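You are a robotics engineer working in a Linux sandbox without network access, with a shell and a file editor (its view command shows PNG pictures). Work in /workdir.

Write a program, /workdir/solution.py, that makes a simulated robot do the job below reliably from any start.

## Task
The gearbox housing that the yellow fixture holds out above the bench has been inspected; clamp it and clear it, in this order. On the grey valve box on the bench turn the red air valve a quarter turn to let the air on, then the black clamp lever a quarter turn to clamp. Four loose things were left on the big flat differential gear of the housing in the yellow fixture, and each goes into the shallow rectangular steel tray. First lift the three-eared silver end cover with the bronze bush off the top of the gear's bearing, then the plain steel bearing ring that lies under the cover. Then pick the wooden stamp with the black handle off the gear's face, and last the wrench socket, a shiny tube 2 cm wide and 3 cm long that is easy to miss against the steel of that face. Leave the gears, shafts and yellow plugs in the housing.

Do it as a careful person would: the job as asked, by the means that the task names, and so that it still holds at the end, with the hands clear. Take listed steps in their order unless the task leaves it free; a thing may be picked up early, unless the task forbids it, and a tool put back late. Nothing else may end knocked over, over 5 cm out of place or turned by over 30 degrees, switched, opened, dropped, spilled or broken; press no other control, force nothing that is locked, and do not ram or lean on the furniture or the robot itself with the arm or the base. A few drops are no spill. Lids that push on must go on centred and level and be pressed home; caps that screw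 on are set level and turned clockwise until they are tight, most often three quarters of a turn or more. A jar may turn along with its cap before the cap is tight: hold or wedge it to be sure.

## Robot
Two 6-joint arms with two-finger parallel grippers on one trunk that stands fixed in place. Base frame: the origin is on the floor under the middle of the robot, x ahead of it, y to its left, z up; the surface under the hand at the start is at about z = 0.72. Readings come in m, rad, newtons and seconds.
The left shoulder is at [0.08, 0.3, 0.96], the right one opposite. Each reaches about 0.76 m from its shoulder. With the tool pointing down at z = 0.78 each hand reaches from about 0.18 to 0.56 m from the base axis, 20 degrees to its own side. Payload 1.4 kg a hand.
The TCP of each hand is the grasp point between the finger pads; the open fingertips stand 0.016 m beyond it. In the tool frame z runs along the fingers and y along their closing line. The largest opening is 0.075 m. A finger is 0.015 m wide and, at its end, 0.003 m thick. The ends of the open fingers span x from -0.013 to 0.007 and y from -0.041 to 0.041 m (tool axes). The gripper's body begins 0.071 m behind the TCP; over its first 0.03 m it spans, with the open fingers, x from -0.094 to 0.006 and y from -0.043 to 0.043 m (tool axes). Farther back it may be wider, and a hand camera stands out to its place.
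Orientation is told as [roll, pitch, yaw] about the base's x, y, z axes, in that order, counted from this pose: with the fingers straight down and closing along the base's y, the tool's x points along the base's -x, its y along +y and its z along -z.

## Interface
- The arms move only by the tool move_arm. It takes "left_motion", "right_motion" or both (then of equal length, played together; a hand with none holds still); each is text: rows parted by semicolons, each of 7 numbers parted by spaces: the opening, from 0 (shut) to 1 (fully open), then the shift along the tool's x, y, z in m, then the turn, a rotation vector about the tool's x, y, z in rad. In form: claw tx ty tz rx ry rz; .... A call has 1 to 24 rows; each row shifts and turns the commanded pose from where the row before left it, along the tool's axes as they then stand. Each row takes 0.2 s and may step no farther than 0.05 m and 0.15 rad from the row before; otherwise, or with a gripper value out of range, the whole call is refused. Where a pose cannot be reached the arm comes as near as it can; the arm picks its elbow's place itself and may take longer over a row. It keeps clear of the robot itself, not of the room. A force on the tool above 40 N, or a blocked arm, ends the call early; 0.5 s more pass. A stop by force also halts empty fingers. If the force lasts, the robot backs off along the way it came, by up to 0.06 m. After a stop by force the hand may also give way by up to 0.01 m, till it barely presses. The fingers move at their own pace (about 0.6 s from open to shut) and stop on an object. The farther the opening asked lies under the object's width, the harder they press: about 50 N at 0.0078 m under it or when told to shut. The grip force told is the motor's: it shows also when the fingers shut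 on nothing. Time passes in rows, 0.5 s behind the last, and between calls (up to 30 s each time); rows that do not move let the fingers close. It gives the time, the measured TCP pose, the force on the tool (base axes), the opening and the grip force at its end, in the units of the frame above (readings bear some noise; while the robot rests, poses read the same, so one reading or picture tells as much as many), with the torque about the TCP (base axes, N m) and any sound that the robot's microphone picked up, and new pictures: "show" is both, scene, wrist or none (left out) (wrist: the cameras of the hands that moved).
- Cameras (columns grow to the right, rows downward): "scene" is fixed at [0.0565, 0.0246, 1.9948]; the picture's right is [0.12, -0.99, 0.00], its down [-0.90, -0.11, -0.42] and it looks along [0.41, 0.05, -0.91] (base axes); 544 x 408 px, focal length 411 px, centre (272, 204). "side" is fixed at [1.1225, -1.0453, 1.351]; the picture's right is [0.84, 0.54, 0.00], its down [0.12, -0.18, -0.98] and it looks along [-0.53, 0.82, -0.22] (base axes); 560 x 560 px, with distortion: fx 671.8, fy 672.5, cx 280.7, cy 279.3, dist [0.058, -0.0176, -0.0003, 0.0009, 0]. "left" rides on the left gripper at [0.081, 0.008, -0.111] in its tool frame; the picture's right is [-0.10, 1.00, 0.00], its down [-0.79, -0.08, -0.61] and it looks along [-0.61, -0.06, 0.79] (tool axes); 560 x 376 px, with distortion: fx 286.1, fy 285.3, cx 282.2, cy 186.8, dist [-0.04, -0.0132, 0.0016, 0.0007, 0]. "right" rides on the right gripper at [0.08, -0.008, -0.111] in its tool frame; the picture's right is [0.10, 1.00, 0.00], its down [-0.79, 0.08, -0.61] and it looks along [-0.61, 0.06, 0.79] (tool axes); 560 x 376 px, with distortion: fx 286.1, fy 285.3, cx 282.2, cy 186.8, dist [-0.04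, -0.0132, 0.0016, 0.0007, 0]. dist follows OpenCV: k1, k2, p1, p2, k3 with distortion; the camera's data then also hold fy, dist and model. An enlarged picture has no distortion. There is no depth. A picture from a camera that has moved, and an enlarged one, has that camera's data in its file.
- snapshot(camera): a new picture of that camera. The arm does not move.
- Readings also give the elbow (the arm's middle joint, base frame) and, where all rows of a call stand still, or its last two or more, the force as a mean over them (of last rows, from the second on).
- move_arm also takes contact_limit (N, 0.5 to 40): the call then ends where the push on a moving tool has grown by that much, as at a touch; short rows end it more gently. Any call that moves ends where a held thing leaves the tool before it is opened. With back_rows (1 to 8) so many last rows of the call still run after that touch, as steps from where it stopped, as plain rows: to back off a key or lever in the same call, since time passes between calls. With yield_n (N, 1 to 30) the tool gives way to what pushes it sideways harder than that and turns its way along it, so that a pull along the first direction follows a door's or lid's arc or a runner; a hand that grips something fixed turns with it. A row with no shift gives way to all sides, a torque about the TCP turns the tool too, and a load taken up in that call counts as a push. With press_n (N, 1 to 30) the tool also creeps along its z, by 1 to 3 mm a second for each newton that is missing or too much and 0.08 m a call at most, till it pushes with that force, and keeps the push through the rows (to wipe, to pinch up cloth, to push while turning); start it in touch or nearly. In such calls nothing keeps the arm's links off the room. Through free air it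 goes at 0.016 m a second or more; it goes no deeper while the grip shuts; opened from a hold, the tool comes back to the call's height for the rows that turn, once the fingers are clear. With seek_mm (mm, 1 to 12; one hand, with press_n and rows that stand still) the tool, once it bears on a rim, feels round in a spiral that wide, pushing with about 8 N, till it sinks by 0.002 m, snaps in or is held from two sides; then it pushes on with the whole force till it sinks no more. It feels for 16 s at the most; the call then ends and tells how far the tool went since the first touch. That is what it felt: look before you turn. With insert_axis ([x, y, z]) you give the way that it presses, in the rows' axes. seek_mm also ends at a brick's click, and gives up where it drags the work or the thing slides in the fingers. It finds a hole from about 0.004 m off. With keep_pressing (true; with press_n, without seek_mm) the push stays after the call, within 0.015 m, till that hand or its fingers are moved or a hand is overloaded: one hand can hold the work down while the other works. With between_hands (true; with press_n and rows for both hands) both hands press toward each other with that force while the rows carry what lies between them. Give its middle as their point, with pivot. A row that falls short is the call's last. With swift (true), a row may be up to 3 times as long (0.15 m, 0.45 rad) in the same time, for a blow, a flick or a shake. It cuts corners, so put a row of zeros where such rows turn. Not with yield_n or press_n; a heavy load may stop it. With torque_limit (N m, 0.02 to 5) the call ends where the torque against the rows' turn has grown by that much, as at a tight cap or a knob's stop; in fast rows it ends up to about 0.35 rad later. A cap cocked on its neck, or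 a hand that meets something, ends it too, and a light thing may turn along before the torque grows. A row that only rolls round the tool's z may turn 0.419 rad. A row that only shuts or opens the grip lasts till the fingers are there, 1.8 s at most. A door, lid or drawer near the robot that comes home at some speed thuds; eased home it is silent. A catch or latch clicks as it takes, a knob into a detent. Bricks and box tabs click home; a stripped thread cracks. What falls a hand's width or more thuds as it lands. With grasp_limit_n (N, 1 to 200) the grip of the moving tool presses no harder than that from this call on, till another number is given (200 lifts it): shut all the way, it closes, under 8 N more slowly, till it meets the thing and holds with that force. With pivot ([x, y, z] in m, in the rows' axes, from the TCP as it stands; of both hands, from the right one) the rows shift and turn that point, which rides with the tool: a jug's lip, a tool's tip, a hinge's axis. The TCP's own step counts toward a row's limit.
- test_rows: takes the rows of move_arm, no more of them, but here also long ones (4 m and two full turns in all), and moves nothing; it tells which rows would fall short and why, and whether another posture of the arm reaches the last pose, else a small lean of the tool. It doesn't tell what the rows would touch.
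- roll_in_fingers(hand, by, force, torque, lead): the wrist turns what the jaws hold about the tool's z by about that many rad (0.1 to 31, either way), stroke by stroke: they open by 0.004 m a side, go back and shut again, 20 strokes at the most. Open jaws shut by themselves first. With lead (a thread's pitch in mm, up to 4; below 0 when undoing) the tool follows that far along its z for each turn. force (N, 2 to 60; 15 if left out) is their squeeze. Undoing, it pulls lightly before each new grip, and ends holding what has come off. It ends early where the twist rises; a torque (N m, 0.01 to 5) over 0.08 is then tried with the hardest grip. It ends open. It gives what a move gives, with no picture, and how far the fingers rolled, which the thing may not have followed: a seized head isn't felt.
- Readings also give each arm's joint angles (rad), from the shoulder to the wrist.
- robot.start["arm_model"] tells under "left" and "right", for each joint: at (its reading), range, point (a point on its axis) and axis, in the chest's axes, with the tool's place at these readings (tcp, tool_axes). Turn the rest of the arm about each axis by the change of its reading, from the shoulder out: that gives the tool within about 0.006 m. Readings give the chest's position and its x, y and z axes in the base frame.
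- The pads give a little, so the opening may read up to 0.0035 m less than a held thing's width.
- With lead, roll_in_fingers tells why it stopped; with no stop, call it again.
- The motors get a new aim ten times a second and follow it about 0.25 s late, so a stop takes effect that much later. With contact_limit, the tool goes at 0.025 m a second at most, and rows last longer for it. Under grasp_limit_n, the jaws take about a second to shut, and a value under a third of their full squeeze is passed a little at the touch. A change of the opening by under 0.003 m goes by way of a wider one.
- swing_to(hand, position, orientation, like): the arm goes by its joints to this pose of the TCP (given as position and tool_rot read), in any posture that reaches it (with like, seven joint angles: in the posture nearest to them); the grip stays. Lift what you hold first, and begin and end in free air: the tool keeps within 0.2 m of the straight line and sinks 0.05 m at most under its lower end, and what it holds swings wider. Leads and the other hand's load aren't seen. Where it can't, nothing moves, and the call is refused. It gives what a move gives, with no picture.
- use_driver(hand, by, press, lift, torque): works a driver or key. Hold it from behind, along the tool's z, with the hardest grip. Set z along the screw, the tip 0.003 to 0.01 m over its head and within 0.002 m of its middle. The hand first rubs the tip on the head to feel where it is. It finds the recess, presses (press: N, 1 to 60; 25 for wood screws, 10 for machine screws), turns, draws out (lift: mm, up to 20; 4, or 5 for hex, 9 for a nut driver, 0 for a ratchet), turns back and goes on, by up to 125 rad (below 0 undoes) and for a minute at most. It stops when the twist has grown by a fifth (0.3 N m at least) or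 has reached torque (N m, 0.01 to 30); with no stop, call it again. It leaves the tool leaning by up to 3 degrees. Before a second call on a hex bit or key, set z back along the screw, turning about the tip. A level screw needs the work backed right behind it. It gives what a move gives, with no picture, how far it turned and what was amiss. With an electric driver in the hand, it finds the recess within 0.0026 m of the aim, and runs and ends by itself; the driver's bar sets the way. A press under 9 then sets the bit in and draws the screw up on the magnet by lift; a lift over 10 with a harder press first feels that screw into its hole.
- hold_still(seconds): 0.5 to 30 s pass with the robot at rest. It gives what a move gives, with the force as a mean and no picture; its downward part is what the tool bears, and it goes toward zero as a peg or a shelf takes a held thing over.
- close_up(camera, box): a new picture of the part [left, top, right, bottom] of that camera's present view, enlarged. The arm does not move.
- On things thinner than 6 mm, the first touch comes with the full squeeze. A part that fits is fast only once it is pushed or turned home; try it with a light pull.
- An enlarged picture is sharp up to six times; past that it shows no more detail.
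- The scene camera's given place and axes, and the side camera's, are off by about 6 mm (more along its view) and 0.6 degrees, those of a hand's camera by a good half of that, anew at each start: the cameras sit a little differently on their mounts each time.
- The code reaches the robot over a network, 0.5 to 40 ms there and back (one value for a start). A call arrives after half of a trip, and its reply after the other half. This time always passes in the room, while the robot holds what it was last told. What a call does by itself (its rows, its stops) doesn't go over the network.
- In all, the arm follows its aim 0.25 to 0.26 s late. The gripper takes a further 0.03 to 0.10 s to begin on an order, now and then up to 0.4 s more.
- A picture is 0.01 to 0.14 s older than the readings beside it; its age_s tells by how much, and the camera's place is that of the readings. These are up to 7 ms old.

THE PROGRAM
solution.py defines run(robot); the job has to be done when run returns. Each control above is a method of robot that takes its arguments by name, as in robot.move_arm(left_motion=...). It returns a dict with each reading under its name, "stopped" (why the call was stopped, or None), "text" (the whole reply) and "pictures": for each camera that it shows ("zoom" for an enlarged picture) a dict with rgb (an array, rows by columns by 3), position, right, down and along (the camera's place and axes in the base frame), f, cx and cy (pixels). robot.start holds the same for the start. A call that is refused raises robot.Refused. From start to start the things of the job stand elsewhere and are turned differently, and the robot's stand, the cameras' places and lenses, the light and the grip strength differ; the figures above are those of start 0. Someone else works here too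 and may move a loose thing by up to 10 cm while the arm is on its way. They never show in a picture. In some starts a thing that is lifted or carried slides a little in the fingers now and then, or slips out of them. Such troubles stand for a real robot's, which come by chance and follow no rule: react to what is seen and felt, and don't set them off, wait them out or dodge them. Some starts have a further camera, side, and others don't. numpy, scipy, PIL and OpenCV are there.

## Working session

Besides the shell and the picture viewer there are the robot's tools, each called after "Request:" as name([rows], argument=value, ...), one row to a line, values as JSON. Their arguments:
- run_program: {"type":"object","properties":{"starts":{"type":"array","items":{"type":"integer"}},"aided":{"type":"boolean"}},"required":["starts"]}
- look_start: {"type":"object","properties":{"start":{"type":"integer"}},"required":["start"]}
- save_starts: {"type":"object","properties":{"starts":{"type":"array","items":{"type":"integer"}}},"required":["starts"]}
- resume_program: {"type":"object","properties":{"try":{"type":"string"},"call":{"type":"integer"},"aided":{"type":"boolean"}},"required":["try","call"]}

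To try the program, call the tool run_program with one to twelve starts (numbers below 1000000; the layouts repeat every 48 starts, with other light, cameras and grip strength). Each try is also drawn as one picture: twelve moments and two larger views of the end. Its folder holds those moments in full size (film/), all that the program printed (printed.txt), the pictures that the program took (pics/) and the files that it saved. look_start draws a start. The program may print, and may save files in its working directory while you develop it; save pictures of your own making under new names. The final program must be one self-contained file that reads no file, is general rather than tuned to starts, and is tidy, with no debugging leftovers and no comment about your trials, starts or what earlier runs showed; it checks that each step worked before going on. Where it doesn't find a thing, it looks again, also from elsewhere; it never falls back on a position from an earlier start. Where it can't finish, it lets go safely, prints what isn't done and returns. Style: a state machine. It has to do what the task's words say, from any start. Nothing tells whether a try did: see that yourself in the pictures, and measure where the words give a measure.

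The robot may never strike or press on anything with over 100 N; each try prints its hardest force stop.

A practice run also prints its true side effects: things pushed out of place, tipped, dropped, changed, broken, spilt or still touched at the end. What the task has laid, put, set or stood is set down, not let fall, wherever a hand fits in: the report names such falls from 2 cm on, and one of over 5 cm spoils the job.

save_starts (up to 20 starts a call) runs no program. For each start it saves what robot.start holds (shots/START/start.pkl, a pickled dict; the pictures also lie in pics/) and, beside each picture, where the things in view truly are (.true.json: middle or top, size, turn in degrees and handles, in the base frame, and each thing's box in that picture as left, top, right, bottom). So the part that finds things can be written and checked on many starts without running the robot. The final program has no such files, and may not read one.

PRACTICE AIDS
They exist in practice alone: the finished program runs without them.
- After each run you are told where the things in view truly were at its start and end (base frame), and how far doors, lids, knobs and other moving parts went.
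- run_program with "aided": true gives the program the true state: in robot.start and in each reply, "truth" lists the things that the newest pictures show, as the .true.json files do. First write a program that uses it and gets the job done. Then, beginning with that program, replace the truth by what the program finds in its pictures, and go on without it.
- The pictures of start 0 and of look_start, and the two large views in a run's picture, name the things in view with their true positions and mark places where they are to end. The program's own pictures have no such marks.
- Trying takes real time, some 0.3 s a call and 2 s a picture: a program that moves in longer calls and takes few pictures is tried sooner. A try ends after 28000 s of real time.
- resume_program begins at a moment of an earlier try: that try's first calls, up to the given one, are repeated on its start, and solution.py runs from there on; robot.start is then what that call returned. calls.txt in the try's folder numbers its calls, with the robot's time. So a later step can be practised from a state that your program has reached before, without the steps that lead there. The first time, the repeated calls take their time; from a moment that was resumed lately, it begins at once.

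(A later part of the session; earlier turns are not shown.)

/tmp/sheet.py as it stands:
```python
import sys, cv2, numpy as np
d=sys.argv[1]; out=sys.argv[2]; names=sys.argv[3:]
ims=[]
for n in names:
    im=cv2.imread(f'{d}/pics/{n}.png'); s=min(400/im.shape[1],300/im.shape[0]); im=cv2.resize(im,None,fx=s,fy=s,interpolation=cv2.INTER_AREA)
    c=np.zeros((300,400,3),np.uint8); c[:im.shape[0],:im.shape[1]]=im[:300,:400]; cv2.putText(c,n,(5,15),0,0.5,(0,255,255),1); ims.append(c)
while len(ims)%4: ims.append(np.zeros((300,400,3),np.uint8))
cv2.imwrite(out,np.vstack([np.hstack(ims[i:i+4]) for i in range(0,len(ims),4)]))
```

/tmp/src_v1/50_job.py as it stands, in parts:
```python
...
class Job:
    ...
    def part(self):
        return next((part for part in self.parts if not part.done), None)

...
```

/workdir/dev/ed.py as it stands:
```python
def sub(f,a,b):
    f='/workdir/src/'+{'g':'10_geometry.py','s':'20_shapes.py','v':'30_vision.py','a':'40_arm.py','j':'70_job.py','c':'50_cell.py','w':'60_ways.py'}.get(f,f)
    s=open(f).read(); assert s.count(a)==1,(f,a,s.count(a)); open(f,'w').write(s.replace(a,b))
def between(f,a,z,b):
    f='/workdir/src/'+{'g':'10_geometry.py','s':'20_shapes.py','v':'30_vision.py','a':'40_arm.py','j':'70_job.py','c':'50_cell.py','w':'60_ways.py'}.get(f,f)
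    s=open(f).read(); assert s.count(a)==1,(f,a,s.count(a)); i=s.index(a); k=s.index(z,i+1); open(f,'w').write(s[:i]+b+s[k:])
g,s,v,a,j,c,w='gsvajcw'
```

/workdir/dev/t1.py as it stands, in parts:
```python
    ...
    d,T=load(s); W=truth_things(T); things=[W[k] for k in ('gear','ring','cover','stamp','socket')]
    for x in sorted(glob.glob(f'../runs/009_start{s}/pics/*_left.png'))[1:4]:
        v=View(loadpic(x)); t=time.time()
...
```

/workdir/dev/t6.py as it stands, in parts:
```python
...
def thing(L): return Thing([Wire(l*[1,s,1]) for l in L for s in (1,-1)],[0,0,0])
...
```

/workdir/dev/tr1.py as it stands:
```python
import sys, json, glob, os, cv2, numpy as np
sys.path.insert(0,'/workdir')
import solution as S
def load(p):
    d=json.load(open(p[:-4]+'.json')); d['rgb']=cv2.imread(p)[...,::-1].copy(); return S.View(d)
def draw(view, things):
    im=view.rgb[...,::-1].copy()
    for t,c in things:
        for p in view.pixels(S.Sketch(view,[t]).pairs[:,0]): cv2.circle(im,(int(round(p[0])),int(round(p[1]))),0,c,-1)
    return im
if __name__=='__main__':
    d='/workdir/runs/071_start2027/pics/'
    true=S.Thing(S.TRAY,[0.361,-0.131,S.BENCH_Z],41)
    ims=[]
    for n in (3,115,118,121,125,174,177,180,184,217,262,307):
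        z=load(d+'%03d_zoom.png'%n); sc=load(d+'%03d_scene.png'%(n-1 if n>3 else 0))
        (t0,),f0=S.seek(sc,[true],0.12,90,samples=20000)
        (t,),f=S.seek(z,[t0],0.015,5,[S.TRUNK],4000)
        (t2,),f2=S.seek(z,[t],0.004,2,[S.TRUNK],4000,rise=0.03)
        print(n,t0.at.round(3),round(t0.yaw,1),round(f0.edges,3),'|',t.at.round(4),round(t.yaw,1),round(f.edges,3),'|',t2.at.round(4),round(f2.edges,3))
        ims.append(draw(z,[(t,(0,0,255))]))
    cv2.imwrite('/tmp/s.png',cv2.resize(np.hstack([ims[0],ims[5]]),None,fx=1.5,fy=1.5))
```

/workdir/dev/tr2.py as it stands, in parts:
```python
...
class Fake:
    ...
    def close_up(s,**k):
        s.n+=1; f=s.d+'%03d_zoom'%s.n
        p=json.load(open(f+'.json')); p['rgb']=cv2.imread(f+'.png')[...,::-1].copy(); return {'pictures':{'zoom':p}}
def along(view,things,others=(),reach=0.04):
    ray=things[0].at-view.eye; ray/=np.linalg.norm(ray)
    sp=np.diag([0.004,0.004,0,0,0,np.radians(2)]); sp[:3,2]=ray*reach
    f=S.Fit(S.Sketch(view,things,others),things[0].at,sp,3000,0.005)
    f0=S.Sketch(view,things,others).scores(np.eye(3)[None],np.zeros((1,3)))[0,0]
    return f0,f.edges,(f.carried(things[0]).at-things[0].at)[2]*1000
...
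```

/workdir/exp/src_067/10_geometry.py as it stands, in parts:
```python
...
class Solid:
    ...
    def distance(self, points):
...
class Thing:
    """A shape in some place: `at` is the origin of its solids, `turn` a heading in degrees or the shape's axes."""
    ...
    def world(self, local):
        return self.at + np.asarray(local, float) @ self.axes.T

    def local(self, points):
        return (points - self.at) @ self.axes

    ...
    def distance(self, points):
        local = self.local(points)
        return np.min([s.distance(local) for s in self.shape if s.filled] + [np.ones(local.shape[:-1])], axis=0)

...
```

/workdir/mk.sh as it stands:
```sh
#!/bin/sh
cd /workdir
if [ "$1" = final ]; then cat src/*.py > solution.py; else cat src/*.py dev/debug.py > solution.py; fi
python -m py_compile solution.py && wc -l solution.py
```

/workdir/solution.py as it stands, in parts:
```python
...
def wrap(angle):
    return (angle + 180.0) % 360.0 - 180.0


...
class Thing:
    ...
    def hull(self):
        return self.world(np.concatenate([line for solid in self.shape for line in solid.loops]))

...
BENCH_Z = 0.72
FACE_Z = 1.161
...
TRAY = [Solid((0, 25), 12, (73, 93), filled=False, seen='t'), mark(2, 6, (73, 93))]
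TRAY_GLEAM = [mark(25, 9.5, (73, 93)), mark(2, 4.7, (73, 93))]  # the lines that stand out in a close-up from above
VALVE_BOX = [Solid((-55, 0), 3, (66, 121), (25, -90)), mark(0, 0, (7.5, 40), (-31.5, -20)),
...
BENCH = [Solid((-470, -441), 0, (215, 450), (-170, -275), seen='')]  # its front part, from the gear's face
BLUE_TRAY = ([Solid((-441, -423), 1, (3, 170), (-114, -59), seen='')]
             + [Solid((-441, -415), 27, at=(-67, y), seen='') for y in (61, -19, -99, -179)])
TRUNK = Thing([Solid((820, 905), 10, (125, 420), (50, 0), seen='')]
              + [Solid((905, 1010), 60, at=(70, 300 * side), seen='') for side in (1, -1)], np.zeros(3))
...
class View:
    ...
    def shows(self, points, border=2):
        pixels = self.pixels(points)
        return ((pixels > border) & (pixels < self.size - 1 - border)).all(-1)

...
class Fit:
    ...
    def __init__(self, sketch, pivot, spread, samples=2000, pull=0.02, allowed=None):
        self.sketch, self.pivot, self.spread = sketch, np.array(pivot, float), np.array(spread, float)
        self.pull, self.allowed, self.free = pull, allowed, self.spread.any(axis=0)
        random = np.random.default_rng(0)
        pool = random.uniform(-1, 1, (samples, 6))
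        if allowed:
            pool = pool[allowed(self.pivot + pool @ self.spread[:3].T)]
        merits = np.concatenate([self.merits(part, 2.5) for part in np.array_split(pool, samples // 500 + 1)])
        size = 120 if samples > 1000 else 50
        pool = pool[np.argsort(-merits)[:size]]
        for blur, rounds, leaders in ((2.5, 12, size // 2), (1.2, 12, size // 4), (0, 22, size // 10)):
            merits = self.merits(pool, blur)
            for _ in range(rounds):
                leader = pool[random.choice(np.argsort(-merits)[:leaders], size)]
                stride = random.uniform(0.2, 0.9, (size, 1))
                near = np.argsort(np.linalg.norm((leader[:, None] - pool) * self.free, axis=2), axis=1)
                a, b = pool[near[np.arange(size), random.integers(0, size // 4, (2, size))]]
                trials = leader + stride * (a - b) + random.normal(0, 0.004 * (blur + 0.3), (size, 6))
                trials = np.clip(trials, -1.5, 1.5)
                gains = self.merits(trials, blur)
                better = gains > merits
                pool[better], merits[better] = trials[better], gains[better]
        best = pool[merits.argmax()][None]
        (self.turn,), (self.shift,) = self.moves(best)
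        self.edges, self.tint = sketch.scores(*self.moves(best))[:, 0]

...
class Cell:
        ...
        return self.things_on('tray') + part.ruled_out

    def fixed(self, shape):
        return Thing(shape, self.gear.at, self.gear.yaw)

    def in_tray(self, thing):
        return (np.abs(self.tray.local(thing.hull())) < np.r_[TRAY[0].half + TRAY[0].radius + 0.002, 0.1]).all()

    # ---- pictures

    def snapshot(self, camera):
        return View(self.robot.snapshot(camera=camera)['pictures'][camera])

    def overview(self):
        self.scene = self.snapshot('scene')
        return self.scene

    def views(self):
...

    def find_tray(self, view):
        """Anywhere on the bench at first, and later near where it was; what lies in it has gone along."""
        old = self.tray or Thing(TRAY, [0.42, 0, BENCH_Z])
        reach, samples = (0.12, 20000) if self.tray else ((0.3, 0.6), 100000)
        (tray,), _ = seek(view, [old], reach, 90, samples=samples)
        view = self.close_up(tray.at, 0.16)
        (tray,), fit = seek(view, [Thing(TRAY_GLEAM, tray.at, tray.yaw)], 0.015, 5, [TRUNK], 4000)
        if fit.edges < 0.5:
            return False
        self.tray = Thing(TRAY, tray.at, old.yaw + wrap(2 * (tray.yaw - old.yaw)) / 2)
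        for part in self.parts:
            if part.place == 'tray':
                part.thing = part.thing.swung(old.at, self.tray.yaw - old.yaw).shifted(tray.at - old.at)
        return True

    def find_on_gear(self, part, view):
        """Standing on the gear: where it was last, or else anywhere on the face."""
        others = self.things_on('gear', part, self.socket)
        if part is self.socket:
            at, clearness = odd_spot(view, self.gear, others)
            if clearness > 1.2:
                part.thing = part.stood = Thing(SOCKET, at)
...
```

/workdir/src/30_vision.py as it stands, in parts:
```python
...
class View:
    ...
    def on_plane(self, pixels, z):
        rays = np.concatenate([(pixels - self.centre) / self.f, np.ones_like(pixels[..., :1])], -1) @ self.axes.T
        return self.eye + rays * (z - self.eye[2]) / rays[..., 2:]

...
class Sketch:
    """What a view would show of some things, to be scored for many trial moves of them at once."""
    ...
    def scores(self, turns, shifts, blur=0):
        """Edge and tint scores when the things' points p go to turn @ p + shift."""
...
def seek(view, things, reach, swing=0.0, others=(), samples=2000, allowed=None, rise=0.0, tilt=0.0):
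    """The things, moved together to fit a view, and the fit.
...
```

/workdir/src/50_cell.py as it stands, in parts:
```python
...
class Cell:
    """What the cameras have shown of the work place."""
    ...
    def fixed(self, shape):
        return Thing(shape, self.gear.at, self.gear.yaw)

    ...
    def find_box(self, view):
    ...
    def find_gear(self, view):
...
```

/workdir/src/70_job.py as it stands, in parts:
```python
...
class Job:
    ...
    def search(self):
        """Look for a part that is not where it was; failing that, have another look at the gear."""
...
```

View /workdir/runs/072_start2029/film.png

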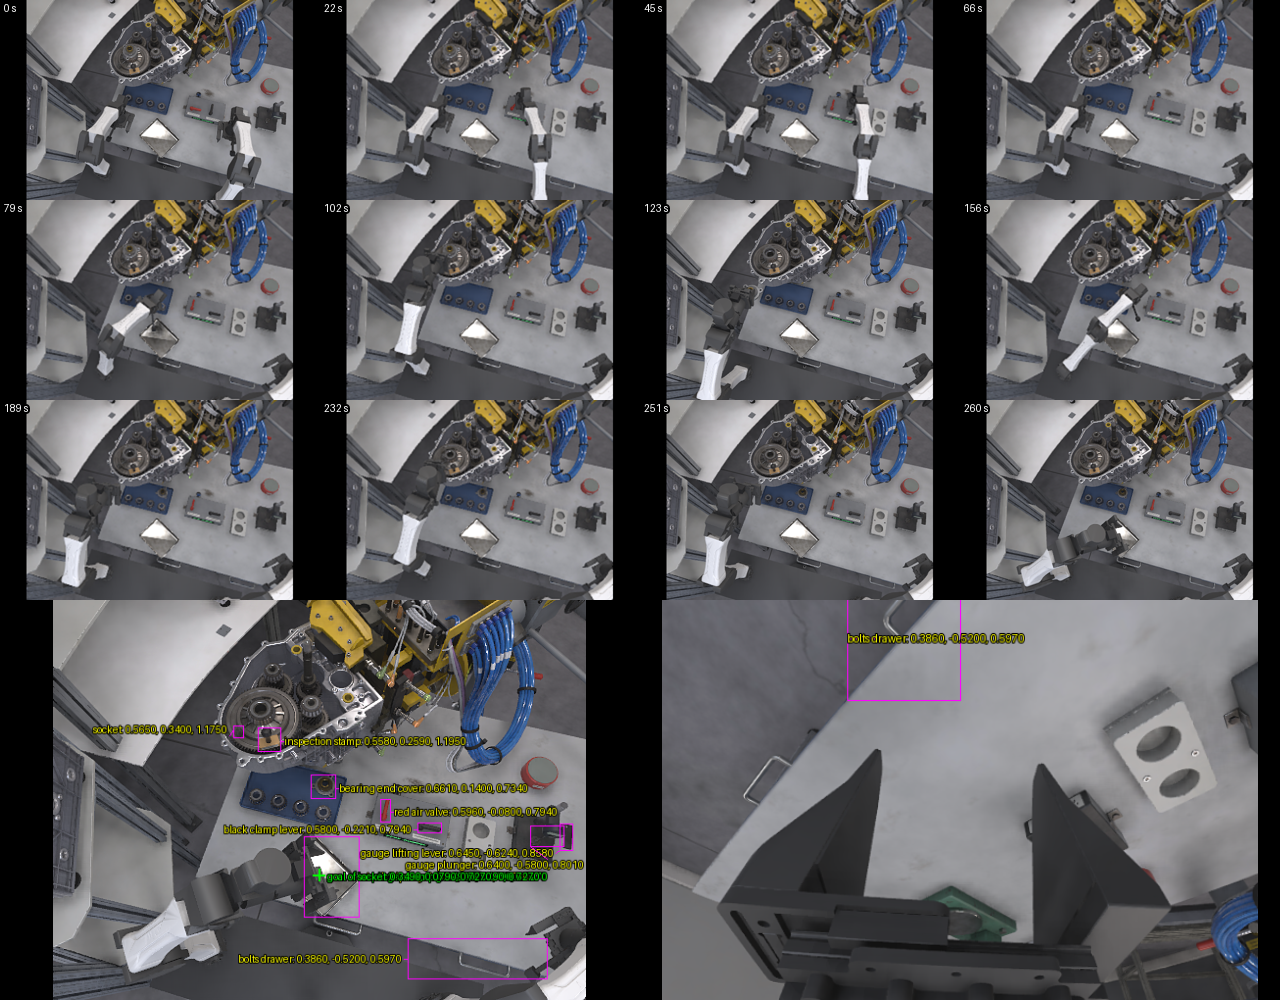

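```bash
cd /workdir; python3 /tmp/sheet.py runs/072_start2029 /tmp/s.png 000_scene 003_zoom 076_left 109_zoom 146_zoom 156_left 159_left 188_zoom; cat > dev/tr5.py <<'E'
from tr2 import *
for d,tr in (('/workdir/runs/072_start2029/pics/',(0.349,0.079,150)),('/workdir/runs/071_start2015/pics/',(0.329,-0.163,4))):
    sc=load(d+'000_scene.png'); z=load(d+'003_zoom.png')
    (t,),f=S.seek(sc,[S.Thing(S.TRAY,[0.42,0,S.BENCH_Z])],(0.3,0.6),90,samples=100000)
    print('coarse',t.at.round(3),round(t.yaw),f.edges)
    for shape in (S.TRAY,S.TRAY_GLEAM):
        print(' zoom',S.seek(z,[S.Thing(shape,t.at,t.yaw)],0.015,5,[S.TRUNK],4000)[1].edges)
        (u,),f=S.seek(sc,[S.Thing(shape,[*tr[:2],S.BENCH_Z],tr[2])],0.03,5,samples=5000)
        print(' true place in overview',u.at.round(3),round(u.yaw),f.edges,[S.Sketch(sc,[x]).scores(np.eye(3)[None],np.zeros((1,3)),2.5)[0] for x in (u,t)])
E
cd dev; python3 tr5.py; ls ../shots | wc -l; ls ../runs/*/pics/000_scene.png | wc -l
```

```text
coarse [0.609 0.153 0.72 ] -91 0.45429930090904236
 zoom 0.41902923583984375
 true place in overview [0.346 0.08  0.72 ] 150 0.5414061546325684 [array([0.3032161]), array([0.28163883])]
 zoom 0.5833349823951721
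 true place in overview [0.347 0.079 0.72 ] 150 0.5412122011184692 [array([0.31413808]), array([0.28163883])]
coarse [ 0.346 -0.362  0.72 ] 1 0.41144266724586487
 zoom 0.326417475938797
 true place in overview [ 0.346 -0.163  0.72 ] 6 0.41395312547683716 [array([0.28204069]), array([0.26767772])]
 zoom 0.2891112267971039
 true place in overview [ 0.346 -0.166  0.72 ] 5 0.4641469120979309 [array([0.28934687]), array([0.26767772])]
54
48
```

View /tmp/s.png

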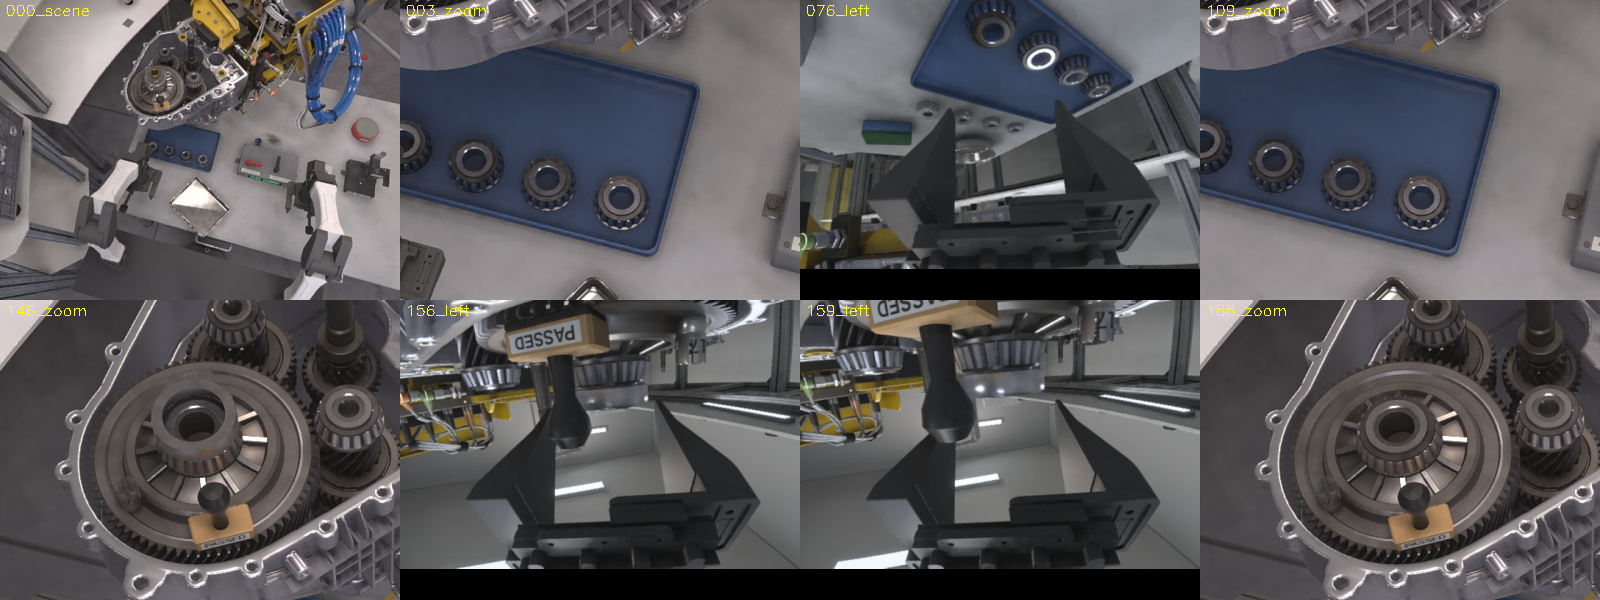

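```bash
cd /workdir; for r in 071_start2003 071_start2043 071_start2023 072_start2013; do echo $r; ls runs/$r/pics | grep png | tail -n +12 | sed 's/_scene.png/S/;s/_zoom.png/z/;s/_left.png/L/;s/_right.png/R/' | tr '\n' ' '; echo; done; cat dev/debug.py | head -70; ls shots | tr '\n' ' '; ls shots/1 shots/1/pics | tr '\n' ' '; grep -l "left the tool" runs/*/log.txt | wc -l; ls runs/*/log.txt | wc -l
```

```text
071_start2003
089R 107R 111S 113S 115S 120L 123S 124z 126L 130L 135L 138L 152S 153z 158L 161L 173L 175S 176z 178L 181L 186L 189L 206S 207z 209L 212L 217L 220L 235S 236z 238S 239z 241S 242z 243z 246L 249L 254L 257L 268S 269z 273L 284L 286S 287z 289L 292L 296L 299L 311S 312z 316L 328L 330S 331z 333L 336L 340L 343L 353S 354z 358L 369L 
071_start2043
081S 083S 085S 090L 093S 094z 096L 100L 105L 108L 121S 122z 128S 129z 131S 132z 134S 135z 136z 141L 145L 147L 152L 155L 170L 173L 184L 187S 188z 190L 193L 198L 201L 213S 214z 218L 229L 232S 233z 235L 238L 243L 246L 255S 256z 260L 272L 275S 276z 278L 281L 285L 288L 297S 298z 303L 314L 317L 
071_start2023
092R 096S 098S 100S 105L 108S 109z 111L 115L 120L 123L 135S 136z 141L 145L 156L 159S 160z 162L 165L 170L 173L 190S 191z 193S 194z 196S 197z 198z 201L 204L 207S 208z 210S 211z 212z 214S 215z 216z 219L 222L 227L 230S 231z 233S 234z 235z 237S 238z 239z 242L 245L 250L 253L 266S 267z 272L 283L 285S 286z 288L 291L 295L 299L 311S 312z 316L 328L 330S 331z 333L 336L 340L 343L 357S 358z 363L 374L 
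072_start2013
088R 092S 094S 096S 101L 104S 105z 107L 111L 116L 119L 135S 136z 138L 141L 146L 149L 163S 164z 169L 172L 183L 186S 187z 189L 192L 197L 200L 214S 215z 217L 220L 224L 228L 238S 239z 244S 245z 246z 249L 252L 254L 259L 262L 281S 282z 283z 286L 289L 291L 295L 299L 313L 316L 326L 328S 329z 331L 334L 338L 341L 353S 354z 358L 370L 372S 373z 375L 378L 382L 385L 396S 397z 402L 413L 


# ================================================================ development logging
import time as _time, traceback as _tb
np.set_printoptions(suppress=True, linewidth=220, precision=1)
_S = {'n': 0, 'truth': {}, 't0': _time.time(), 'job': None, 'sim': 0}
_NAMES = {id(COVER): 'bearing end cover', id(RING): 'bearing outer ring', id(STAMP): 'inspection stamp', id(SOCKET): 'socket', id(TRAY): 'steel drip tray'}

def _log(*a):
    with open('log.txt', 'a') as f: print('[%5.1f]' % _S['sim'], *a, file=f)
    if a[0] in ('  SOUND',) or a[0].startswith('END'): print('[%5.1f]' % _S['sim'], *[str(x)[:150] for x in a])

def _save(view, things, tag, others=()):
    _S['n'] += 1
    s = 2 if view.size[0] == 560 else 1.5
    im = cv2.resize(view.rgb, None, fx=s, fy=s, interpolation=cv2.INTER_CUBIC)
    for u, v in np.rint((view.pixels(Sketch(view, things, others, 0, 3000).pairs[:, 0]) + .5) * s - .5).astype(int):
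        im[v, max(u - 1, 0):u + 1] = (255, 0, 0)
    if view.size[0] == 560: im = im[::-1, ::-1].copy()
    cv2.putText(im, '%d %s' % (_S['n'], tag), (6, im.shape[0] - 8), 0, 0.7, (255, 255, 0), 2)
    cv2.imwrite('d%03d.jpg' % _S['n'], im[..., ::-1])
    return _S['n']

_fit = Fit.__init__
def _f(self, *a, **k):
    _fit(self, *a, **k); _S['fit'] = self
_lk = likeliest
def likeliest(finds):
    out = _lk(list(finds)); _S['fit'] = out[1]; return out
Fit.__init__ = _f

def dip_of(a): return angles_of(a)[1] if abs(a[2, 1]) < 0.8 else -np.degrees(np.arcsin(a[2, 2]))
def _tilt(t): return np.degrees(np.arccos(np.clip(t.axes[2, 2], -1, 1)))
_seek = seek
def seek(view, things, *a, **k):
    out, fit = _seek(view, things, *a, **k)
    if _S.get('quiet'): return out, fit
    name = _NAMES.get(id(things[0].shape), 'other%d' % len(things[0].shape))
    n = [_save(v, out, name) for v in [view] if (v.size[0] == 560 and name != 'steel drip tray') or v.f > 600]
    _log('  seek', name, n, 'at', out[0].at * 1000, 'yaw %.0f' % out[0].yaw, 'moved', (out[0].at - things[0].at) * 1000, 'e %.2f t %.2f' % (fit.edges, fit.tint))
    return out, fit
_rec = recognise
def recognise(view, part, spot, reach, others):
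    _S['quiet'] = 1; t, e = _rec(view, part, spot, reach, others); _S['quiet'] = 0
    if t is None: return t, e
    _log('  recognise', _NAMES[id(part.shape)], _save(view, [t], 'recognise %.2f' % e), 'spot', spot * 1000, 'foot', t.footprint()[0] * 1000, 'tilt %.0f e %.2f' % (_tilt(t), e))
    return t, e
_lr = Cell.leaning_ring
def _lrr(self, view):
    _S['quiet'] = 1; t, e = _lr(self, view); _S['quiet'] = 0
    _log('  leaning', _save(view, [t], 'leaning %.2f' % e), t.at * 1000, 'e %.2f' % e); return t, e
Cell.leaning_ring = _lrr
_chg = Cell.changes
def _c(self, part):
    out = list(_chg(self, part)); _S['n'] += 1; im = self.scene.rgb.copy(); im[np.isnan(self.bare_detail() - self.backdrop)] //= 2; im = cv2.resize(im, None, fx=1.5, fy=1.5)
    for k, p in enumerate(out): cv2.putText(im, str(k), tuple(int(x) for x in self.scene.pixels(p) * 1.5), 0, 0.5, (255, 0, 0), 1)
    cv2.imwrite('d%03d.jpg' % _S['n'], im[..., ::-1]); _log('  changes', _S['n'], len(out)); return out
Cell.changes = _c

import pickle as _pk
_look = Hand.look
def _l(self):
    v = _look(self); _S['look'] = v; return v
Hand.look = _l
_odd = odd_spot
def odd_spot(*a):
    out = _odd(*a); _log('  odd_spot', out[0] * 1000, '%.2f' % out[1]); return out
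_reg = Hand.register
def _err(h):
    p, r = h.pose(), h.reading()
0 1 10 1019 11 115 12 13 14 15 16 17 18 19 2 20 21 22 23 24 25 26 27 28 29 3 30 31 32 33 34 35 36 37 38 39 4 40 41 42 43 44 45 46 47 48 5 5003 6 67 7 8 9 96 shots/1: pics start.pkl  shots/1/pics: 000_left.json 000_left.png 000_left.true.json 000_right.json 000_right.png 000_right.true.json 000_scene.json 000_scene.png 000_scene.true.json 000_side.json 000_side.png 000_side.true.json 37
220
```

```bash
cd /workdir; f=$(grep -l "left the tool" runs/*/log.txt | tail -1); grep -n -B6 -A2 "left the tool" $f | cut -c1-170 | head -24; grep -n -v "^\[ *[0-9.]*\]  " $f | sed -n 12,20p | cut -c1-140
```

```text
210-[249.1]   aim [ 675.5  250.1 1208.2] from [-3.4  0.  -7.9] to [-0.3  0.4  1.3] dip 14.1 F [-10.3   1.1  -8.3]
211-[250.4]   jaws 0.8266666666666667 0.0656 F [-5.  -0.7  0.1]
212-[251.6]   jaws 0.0 0.0655 F [-5.7  0.3  0.8]
213-[251.6] STATE lift bearing ring real 393
214-[253.1]   move [ 668.9  251.3 1229. ] dip 14 miss [ 0.4  1.2 13.1] lag [ 1.3  0.9 10.7] w 65.5 elbow 0.515
215-[254.2]   move [ 668.9  251.3 1229. ] dip 14 miss [-0.4 -0.3 -0.4] lag [ 0.9  0.7 10.4] w 65.5 elbow 0.478
216:[256.4]   STOP stopped in row 9 (left hand): the held thing left the tool; the commanded pose is now the measured one
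217:[256.4] TROUBLE the left arm stopped in row 9 (left hand): the held thing left the tool; the commanded pose is now the measured one
218-[256.4] STATE recover bearing ring real 398
219-[257.5]   jaws 0.0 0.0 F [-1.4 -0.1  0.8]
94:[ 90.2] STATE view_gear end cover real 95
105:[104.0] STATE choose_grip end cover real 115
107:[104.0] STATE approach end cover real 126
116:[114.0] STATE close_in end cover real 133
123:[124.4] STATE lift end cover real 144
129:[133.8] STATE carry end cover real 153
133:[133.8] STATE lay_down end cover real 154
147:[159.7] STATE check_laid end cover real 175
153:[162.3] STATE view_gear bearing ring real 179
```

```bash
cd /workdir; cat > dev/sl1.py <<'E'
import glob,re,collections
rows=[];lifts=collections.Counter();tm=collections.Counter()
for f in sorted(glob.glob('/workdir/runs/*/log.txt')):
    st=None;t0=0;w=None;first=set()
    for l in open(f):
        m=re.match(r'\[ *([0-9.]+)\] (.*)',l)
        if not m: continue
        t,s=float(m[1]),m[2]
        if s.startswith('STATE'):
            prev=st; p=s.split(); st,part=p[1],' '.join(p[2:-2])
            if st=='lift': t0=t; src=prev; lifts[part,src]+=1
        k=re.search(r' w ([0-9.]+)',s)
        if k: w=k[1]
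        if 'STOP' in s and 'left the tool' in s: rows.append((part,src,st,round(t-t0,1),re.search(r'row \d+|$',s)[0],w,f[14:27]))
for r in sorted(rows): print(*r)
print(lifts)
E
python3 dev/sl1.py
```

```text
Traceback (most recent call last):
  File "/workdir/dev/sl1.py", line 14, in <module>
    if 'STOP' in s and 'left the tool' in s: rows.append((part,src,st,round(t-t0,1),re.search(r'row \d+|$',s)[0],w,f[14:27]))
                                                               ^^^
NameError: name 'src' is not defined
```

```bash
cd /workdir; sed -i "s/st=None;t0=0;/st=part=src='-';t0=0;/" dev/sl1.py; python3 dev/sl1.py | cut -c1-700
```

```text
bearing ring - take 178.7 row 9 67.3 020_start0/lo
bearing ring close_in lay_down 9.7 row 11 65.2 063_start11/l
bearing ring close_in lay_down 11.3 row 24 65.3 046_start26/l
bearing ring close_in lay_down 12.5 row 19 65.2 067_start6008
bearing ring close_in lay_down 15.1 row 24 65.1 051_start3015
bearing ring close_in lay_down 15.2 row 24 65.5 068_start7011
bearing ring close_in lay_down 15.3 row 24 67.3 066_start6010
bearing ring close_in lay_down 15.7 row 24 67.8 056_start3039
bearing ring close_in lay_down 16.1 row 20 67.2 056_start3038
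bearing ring close_in lay_down 16.2 row 9 65.7 066_start6045
bearing ring close_in lay_down 23.4 row 5 67.4 068_start7008
bearing ring close_in lay_down 26.4 row 5 67.9 048_start47/l
bearing ring close_in lay_down 27.8 row 6 67.6 050_start3001
bearing ring close_in lay_down 29.3 row 4 68.0 038_start61/l
bearing ring close_in lay_down 30.1 row 4 67.8 050_start3003
bearing ring close_in lay_down 30.2 row 5 68.0 046_start29/l
bearing ring close_in lay_down 33.3 row 4 67.4 046_start27/l
bearing ring close_in lift 4.6 row 8 68.1 039_start5/lo
bearing ring close_in lift 4.8 row 9 65.5 069_start7030
bearing ring close_in lift 6.0 row 9 65.7 034_start4/lo
bearing ring close_in lift 6.2 row 7 67.6 056_start3043
end cover - draw_nearer 53.7 row 4 26.0 065_start3009
end cover close_in lay_down 11.4 row 8 28.9 058_start7/lo
end cover close_in lay_down 12.2 row 20 28.8 063_start7/lo
end cover close_in lay_down 12.6 row 16 29.0 063_start0/lo
end cover close_in lay_down 12.8 row 24 29.2 042_start10/l
end cover close_in lay_down 13.4 row 14 28.8 066_start19/l
end cover close_in lay_down 13.6 row 16 28.8 058_start0/lo
end cover close_in lay_down 13.9 row 23 28.6 058_start5/lo
end cover close_in lay_down 14.1 row 22 29.0 065_start4017
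end cover close_in lay_down 14.1 row 24 28.6 043_start52/l
end cover close_in lay_down 15.1 row 22 28.9 056_start3039
end cover close_in lay_down 19.4 row 24 28.6 060_start3009
end cover close_in lay_down 29.1 row 4 28.0 056_start3009
end cover close_in lift 1.9 row 5 44.9 051_start3009
end cover close_in lift 5.1 row 10 28.6 039_start28/l
end cover close_in lift 5.9 row 13 28.7 038_start107/
end cover pinch lift 3.6 row 7 28.7 060_start3009
socket close_in lay_down 28.7 row 3 22.3 069_start7027
Counter({('end cover', 'close_in'): 174, ('bearing ring', 'close_in'): 145, ('stamp', 'close_in'): 130, ('socket', 'close_in'): 130, ('bearing ring', 'pinch'): 21, ('end cover', 'pinch'): 13, ('socket', 'pinch'): 8, ('stamp', 'pinch'): 8})
```

```bash
cd /workdir; python3 -c "
import json; d=json.load(open('shots/1/pics/000_scene.true.json')); print(str(d)[:300])"; cat > dev/tr6.py <<'E'
from tr2 import *
import time
UP=S.UP
def cell_of(d):
    c=S.Cell(Fake(d),[])
    if os.path.exists(d+'003_zoom.png'):
        c.find_box(c.scene); c.find_gear(c.scene); z=load(d+'003_zoom.png'); true=z.on_plane(z.size/2,0.72)
        if '2029' in d: true=np.array([0.349,0.079,0.72])
        if '2015' in d: true=np.array([0.329,-0.163,0.72])
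    else:
        T=json.load(open(d+'000_scene.true.json')); T=T['things'] if isinstance(T,dict) else T
        g=lambda n:[t for t in T if t['name']==n][0]
        true=np.r_[g('steel drip tray')['middle'][:2],0.72]; ring=np.array(g('bearing outer ring')['middle']); yaw=-45 if ring[1]<0 else 0
        c.gear=S.Thing(S.GEAR,[*ring[:2],S.FACE_Z],yaw); c.box=S.Thing(S.VALVE_BOX,c.gear.world([-0.047,-0.379,0.775-S.FACE_Z]),yaw)
    return c,true
def one(d):
    c,true=cell_of(d); t0=time.process_time()
    def free(points):
        return (c.fixed(S.BENCH).distance(points)<0.01)&(np.minimum(c.box.distance(points),c.fixed(S.BLUE_TRAY).distance(points))>0.06)
    out=[]
    for y in np.arange(-0.65,0.16,0.16):
        (t,),f=S.seek(c.scene,[S.Thing(S.TRAY_GLEAM,c.gear.world([-0.22,y,S.BENCH_Z-S.FACE_Z]))],0.17,90,samples=40000,allowed=free)
        out.append((f.edges,np.linalg.norm(t.at-true),*t.at[:2],t.yaw,len(S.Sketch(c.scene,[t],[S.TRUNK]).pairs)))
    return d,np.array(sorted(out,reverse=True)),c.gear.local(true),min(c.box.distance(true),c.fixed(S.BLUE_TRAY).distance(true)),time.process_time()-t0
if __name__=='__main__':
    ds=[f[:-13] for f in sorted(glob.glob('/workdir/*s/*/pics/000_scene.png'))]
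    with mp.Pool(2) as p: R=p.map(one,ds)
    np.set_printoptions(precision=2,suppress=True,linewidth=200)
    L=np.array([r[2] for r in R]); print(len(R),'local',L.min(0),L.max(0),'gap',min(r[3] for r in R),'cpu',np.mean([r[4] for r in R]))
    m=[]
    for d,A,*_ in R:
        ok=A[:,1]<0.04; m.append((A[ok,0].max() if ok.any() else 0,A[~ok,0].max()))
        if m[-1][0]-m[-1][1]<0.06: print(d[9:],A[:3].round(2).tolist())
    m=np.array(m); print('true',np.percentile(m[:,0],[0,3,10,50]),'false',np.percentile(m[:,1],[50,90,97,100]))
E
cd dev; export OMP_NUM_THREADS=1; time python3 tr6.py
```

```text
{'time_s': 0.0, 'things': [{'name': 'red air valve', 'centre': [0.58, -0.146, 0.794], 'handles': [[0.58, -0.166, 0.799]], 'moves': 'turns', 'axis': [0.0, 0.0, 1.0], 'pivot': [0.58, -0.13, 0.775], 'now': 0.0, 'shut_open': [0.0, 90.0], 'box': [215, 326, 239, 344]}, {'name': 'black clamp lever', 'centrmultiprocessing.pool.RemoteTraceback: 
"""
Traceback (most recent call last):
  File "/workdir/dev/tr6.py", line 17, in one
    c,true=cell_of(d); t0=time.process_time()
           ~~~~~~~^^^
  File "/workdir/dev/tr6.py", line 13, in cell_of
    true=np.r_[g('steel drip tray')['middle'][:2],0.72]; ring=np.array(g('bearing outer ring')['middle']); yaw=-45 if ring[1]<0 else 0
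               ~~~~~~~~~~~~~~~~~~~~^^^^^^^^^^
KeyError: 'middle'
"""

The above exception was the direct cause of the following exception:

Traceback (most recent call last):
  File "/workdir/dev/tr6.py", line 27, in <module>
    with mp.Pool(2) as p: R=p.map(one,ds)
                            ~~~~~^^^^^^^^
KeyError: 'middle'

real	1m7.798s
user	2m3.392s
sys	0m0.740s
```

```bash
cd /workdir/dev; sed -i "s/\['middle'\]/['centre']/g" tr6.py; python3 - <<'E'
s=open('tr6.py').read()
s=s.replace("    c,true=cell_of(d); t0","    try: c,true=cell_of(d)\n    except (IndexError,KeyError): return None\n    t0").replace("R=p.map(one,ds)","R=[r for r in p.map(one,ds) if r]")
open('tr6.py','w').write(s)
E
export OMP_NUM_THREADS=1; time python3 tr6.py
```

```text
102 local [-0.32 -0.47 -0.44] [-0.21 -0.21 -0.44] gap 0.12199999999999991 cpu 1.7794337457450982
runs/071_start2015/pics/ [[0.48, 0.2, 0.34, -0.36, 2.09, 116.0], [0.46, 0.01, 0.34, -0.17, 4.43, 117.0], [0.44, 0.02, 0.34, -0.17, 4.89, 117.0]]
runs/071_start2043/pics/ [[0.45, 0.01, 0.34, -0.2, 52.58, 164.0], [0.42, 0.01, 0.34, -0.2, 52.98, 164.0], [0.42, 0.03, 0.36, -0.23, -34.84, 167.0]]
runs/071_start2047/pics/ [[0.58, 0.0, 0.39, -0.09, 45.35, 112.0], [0.57, 0.47, 0.64, -0.49, -89.06, 50.0], [0.56, 0.0, 0.39, -0.09, 46.21, 110.0]]
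true [0.4  0.46 0.53 0.66] false [0.34 0.41 0.45 0.57]
real	2m22.257s
user	4m30.763s
sys	0m1.159s
```

```bash
cd /workdir/dev; export PYTHONPATH=.:$PYTHONPATH; python3 - <<'E'
from ed import *
sub(v,"""        pool = random.uniform(-1, 1, (samples, 6))
        if allowed:
            pool = pool[allowed(self.pivot + pool @ self.spread[:3].T)]
""","""        pool, size = random.uniform(-1, 1, (samples, 6)), 120 if samples > 1000 else 50
        if allowed:
            pool = pool[allowed(self.pivot + pool @ self.spread[:3].T) | (np.arange(samples) < size)]
""")
sub(v,"""        size = 120 if samples > 1000 else 50
        pool = pool[np.argsort""","""        pool = pool[np.argsort""")
sub(s,"# the lines that stand out in a close-up from above","# its lines that stand out from above")
sub(c,"""    # ---- pictures
""","""    def room_for_tray(self, points):
        \"\"\"On the bench, and off the valve box and the blue tray, whose outlines are much like the steel tray's.\"\"\"
        gaps = np.minimum(self.box.distance(points), self.fixed(BLUE_TRAY).distance(points))
        return (self.fixed(BENCH).distance(points) < 0.01) & (gaps > 0.065)

    # ---- pictures
""")
between(c,"    def find_tray(self, view):","        for part in self.parts:\n            if part.place == 'tray'","""    def find_tray(self, view):
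        \"\"\"Anywhere on the bench at first, and later near where it was; what lies in it has gone along.\"\"\"
        zones = [(self.gear.world([-0.22, y, BENCH_Z - FACE_Z]), 0.17) for y in np.linspace(-0.65, 0.15, 6)]
        if self.tray:
            zones = [(self.tray.at, 0.01), (self.tray.at, 0.12)]
        guesses = [seek(view, [Thing(TRAY_GLEAM, at)], reach, 90, samples=40000, allowed=self.room_for_tray)
                   for at, reach in zones]
        tray, most = None, 0.5
        for things, _ in sorted(guesses, key=lambda guess: -guess[1].edges)[:3]:
            view = self.close_up(things[0].at, 0.16)
            (thing,), fit = seek(view, things, 0.015, 5, [TRUNK], 4000, self.room_for_tray)
            score = fit.edges - 0.3 * np.mean(~view.shows(thing.hull()))
            if score > most:
                tray, most = thing, score
            if most > 0.65:
                break
        if tray is None:
            return False
        old = self.tray or Thing(TRAY, tray.at)
        self.tray = Thing(TRAY, tray.at, old.yaw + wrap(2 * (tray.yaw - old.yaw)) / 2)
""")
E
cd ..; ./mk.sh final; awk 'length>120' solution.py | wc -l; cat > dev/tr7.py <<'E'
from tr2 import *
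g=S.Thing(S.BLUE_TRAY,[0.627,0.299,S.FACE_Z])
for p in ((0.609,0.153),(0.61,0.24),(0.63,0.16),(0.61,0.32),(0.63,0.24)): print(p,g.distance(np.array([*p,0.72])).round(3))
from tr6 import cell_of
sh=[]
for d in [f[:-13] for f in sorted(glob.glob('/workdir/shots/*/pics/000_scene.png'))]:
    c,t=cell_of(d); sh.append(c.scene.shows(S.Thing(S.TRAY,t).hull()).mean())
print(sorted(sh)[:5])
E
cd dev; python3 tr7.py
```

```text
1786 solution.py
0
(0.609, 0.153) 0.032
(0.61, 0.24) 0.037
(0.63, 0.16) 0.054
(0.61, 0.32) 0.037
(0.63, 0.24) 0.054
[np.float64(1.0), np.float64(1.0), np.float64(1.0), np.float64(1.0), np.float64(1.0)]
```

```bash
cd /workdir; sed -i 's/& (gaps > 0.065)/\& (gaps > 0.073)/' src/50_cell.py; ./mk.sh final; grep -n "gaps > 0.073" solution.py
```

```text
1786 solution.py
914:        return (self.fixed(BENCH).distance(points) < 0.01) & (gaps > 0.073)
```

Request:
run_program(starts=[2029,2027])

```text
start 2029: the program ran to its end; ended at 387 s after 241 calls; force stops 0; side effects: none; picture: runs/073_start2029/film.png
truly, at the start (base frame, m): red air valve middle [0.58, -0.096, 0.794], turned to 0.0 degrees (shut 0.0, open 90.0); black clamp lever middle [0.596, -0.205, 0.794], turned to 90.0 degrees (shut 0.0, open 90.0); bearing end cover middle [0.63, 0.296, 1.227], turned -90.0 degrees; steel drip tray middle [0.349, 0.079, 0.732], turned 150.0 degrees; bearing outer ring middle [0.627, 0.299, 1.209], turned -90.0 degrees; inspection stamp middle [0.558, 0.258, 1.195], turned -59.0 degrees; socket middle [0.565, 0.34, 1.175], turned -90.0 degrees; taper roller bearing middle [0.56, 0.28, 0.735], turned -60.0 degrees; taper roller bearing middle [0.56, 0.36, 0.735], turned -90.0 degrees; taper roller bearing middle [0.56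, 0.2, 0.735], turned -30.0 degrees; taper roller bearing middle [0.56, 0.12, 0.735], turned 0.0 degrees; blue parts tray middle [0.61, 0.24, 0.729], turned -90.0 degrees; bolts drawer middle [0.386, -0.52, 0.597], slid to 0.0 (shut 0.0, open 0.36); gauge plunger middle [0.64, -0.58, 0.801], slid to -0.0 (shut 0.0, open 0.037); differential gear middle [0.627, 0.299, 1.111], turned -39.0 degrees; plugs drawer middle [0.386, -0.02, 0.597], slid to 0.0 (shut 0.0, open 0.36)
truly, at the end (base frame, m): red air valve middle [0.596, -0.08, 0.794], turned to 90.0 degrees (shut 0.0, open 90.0); black clamp lever middle [0.58, -0.221, 0.794], turned to -0.0 degrees (shut 0.0, open 90.0); bearing end cover middle [0.349, 0.029, 0.734], turned -142.0 degrees; steel drip tray middle [0.349, 0.079, 0.732], turned 150.0 degrees; bearing outer ring middle [0.337, 0.12, 0.732], turned -162.0 degrees; inspection stamp middle [0.407, 0.107, 0.758], turned -97.0 degrees; socket middle [0.272, 0.052, 0.738], turned -143.0 degrees; differential gear middle [0.627, 0.299, 1.111], turned -39.0 degrees; taper roller bearing middle [0.56, 0.28, 0.735], turned -60.0 degrees; taper roller bearing middle [0.56, 0.36, 0.735], turned -90.0 degrees; taper roller bearing middle [0.56, 0.2, 0.735], turned -30.0 degrees; bronze bush middle [0.349, 0.029, 0.745], slid to 0.0 (shut 0.0, open 0.011); short-pinion output shaft middle [0.682, 0.185, 1.082], turned -22.0 degrees; blue parts tray middle [0.61, 0.24, 0.729], turned -90.0 degrees; taper roller bearing middle [0.56, 0.12, 0.735], turned 0.0 degrees; bolts drawer middle [0.386, -0.52, 0.597], slid to 0.0 (shut 0.0, open 0.36)
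truly, parts that move: red air valve turns from 0 (shut) to 90 (open) degrees: 0 at the start, 0 to 90 on the way, 90 at the end; black clamp lever turns from 0 (shut) to 90 (open) degrees: 90 at the start, -0 to 90 on the way, -0 at the end; bolts drawer slides from 0 (shut) to 360 (open) mm: 0 at the start, 0 to 0 on the way, 0 at the end; gauge plunger slides from 0 (shut) to 37 (open) mm: -0 at the start, -0 to -0 on the way, -0 at the end; plugs drawer slides from 0 (shut) to 360 (open) mm: 0 at the start, 0 to 0 on the way, 0 at the end; gauge lifting lever turns from 0 (shut) to 60 (open) degrees: -0 at the start, -0 to -0 on the way, -0 at the end; bronze bush slides from 0 (shut) to 11 (open) mm: 0 at the start, 0 to 0 on the way, 0 at the end; yellow clamp jaw slides from -3 (shut) to 40 (open) mm: 0.7 at the start, 0.7 to 0.7 on the way, 0.7 at the end
All done.

start 2027: the program ran to its end; ended at 408 s after 250 calls; force stops 0; side effects: none; picture: runs/073_start2027/film.png
truly, at the start (base frame, m): red air valve middle [0.58, -0.096, 0.794], turned to 0.0 degrees (shut 0.0, open 90.0); black clamp lever middle [0.596, -0.205, 0.794], turned to 90.0 degrees (shut 0.0, open 90.0); bearing end cover middle [0.63, 0.296, 1.227], turned -90.0 degrees; steel drip tray middle [0.361, -0.131, 0.732], turned 41.0 degrees; bearing outer ring middle [0.627, 0.299, 1.209], turned -90.0 degrees; inspection stamp middle [0.558, 0.258, 1.195], turned -59.0 degrees; socket middle [0.565, 0.34, 1.175], turned -90.0 degrees; taper roller bearing middle [0.56, 0.28, 0.735], turned -60.0 degrees; taper roller bearing middle [0.56, 0.36, 0.735], turned -90.0 degrees; taper roller bearing middle [0.56, 0.2, 0.735], turned -30.0 degrees; taper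 roller bearing middle [0.56, 0.12, 0.735], turned 0.0 degrees; blue parts tray middle [0.61, 0.24, 0.729], turned -90.0 degrees; bolts drawer middle [0.386, -0.52, 0.597], slid to 0.0 (shut 0.0, open 0.36); gauge power key middle [0.628, -0.58, 0.855], slid to -0.0 (shut 0.0, open 0.002); gauge plunger middle [0.64, -0.58, 0.801], slid to -0.0 (shut 0.0, open 0.037); differential gear middle [0.627, 0.299, 1.111], turned -39.0 degrees
truly, at the end (base frame, m): red air valve middle [0.596, -0.08, 0.794], turned to 90.0 degrees (shut 0.0, open 90.0); black clamp lever middle [0.58, -0.221, 0.794], turned to -0.0 degrees (shut 0.0, open 90.0); bearing end cover middle [0.368, -0.171, 0.734], turned -144.0 degrees; steel drip tray middle [0.361, -0.131, 0.732], turned 41.0 degrees; bearing outer ring middle [0.351, -0.078, 0.732], turned -84.0 degrees; inspection stamp middle [0.29, -0.115, 0.758], turned -125.0 degrees; socket middle [0.436, -0.155, 0.738], turned -100.0 degrees; differential gear middle [0.627, 0.299, 1.111], turned -39.0 degrees; taper roller bearing middle [0.56, 0.28, 0.735], turned -60.0 degrees; taper roller bearing middle [0.56, 0.36, 0.735], turned -90.0 degrees; taper roller bearing middle [0.56, 0.2, 0.735], turned -30.0 degrees; short-pinion output shaft middle [0.682, 0.185, 1.082], turned -22.0 degrees; blue parts tray middle [0.61, 0.24, 0.729], turned -90.0 degrees; taper roller bearing middle [0.56, 0.12, 0.735], turned 0.0 degrees; gauge power key middle [0.628, -0.58, 0.855], slid to -0.0 (shut 0.0, open 0.002); gearbox housing middle [0.706, 0.268, 1.061], turned -39.0 degrees
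truly, parts that move: red air valve turns from 0 (shut) to 90 (open) degrees: 0 at the start, 0 to 90 on the way, 90 at the end; black clamp lever turns from 0 (shut) to 90 (open) degrees: 90 at the start, -0 to 90 on the way, -0 at the end; bolts drawer slides from 0 (shut) to 360 (open) mm: 0 at the start, 0 to 0 on the way, 0 at the end; gauge power key slides from 0 (shut) to 2 (open) mm: -0 at the start, -0 to -0 on the way, -0 at the end; gauge plunger slides from 0 (shut) to 37 (open) mm: -0 at the start, -0 to -0 on the way, -0 at the end; plugs drawer slides from 0 (shut) to 360 (open) mm: 0 at the start, 0 to 0 on the way, 0 at the end; gauge lifting lever turns from 0 (shut) to 60 (open) degrees: -0 at the start, -0 to -0 on the way, -0 at the end; bronze bush slides from 0 (shut) to 11 (open) mm: 0 at the start, 0 to 0 on the way, 0 at the end
All done.
```

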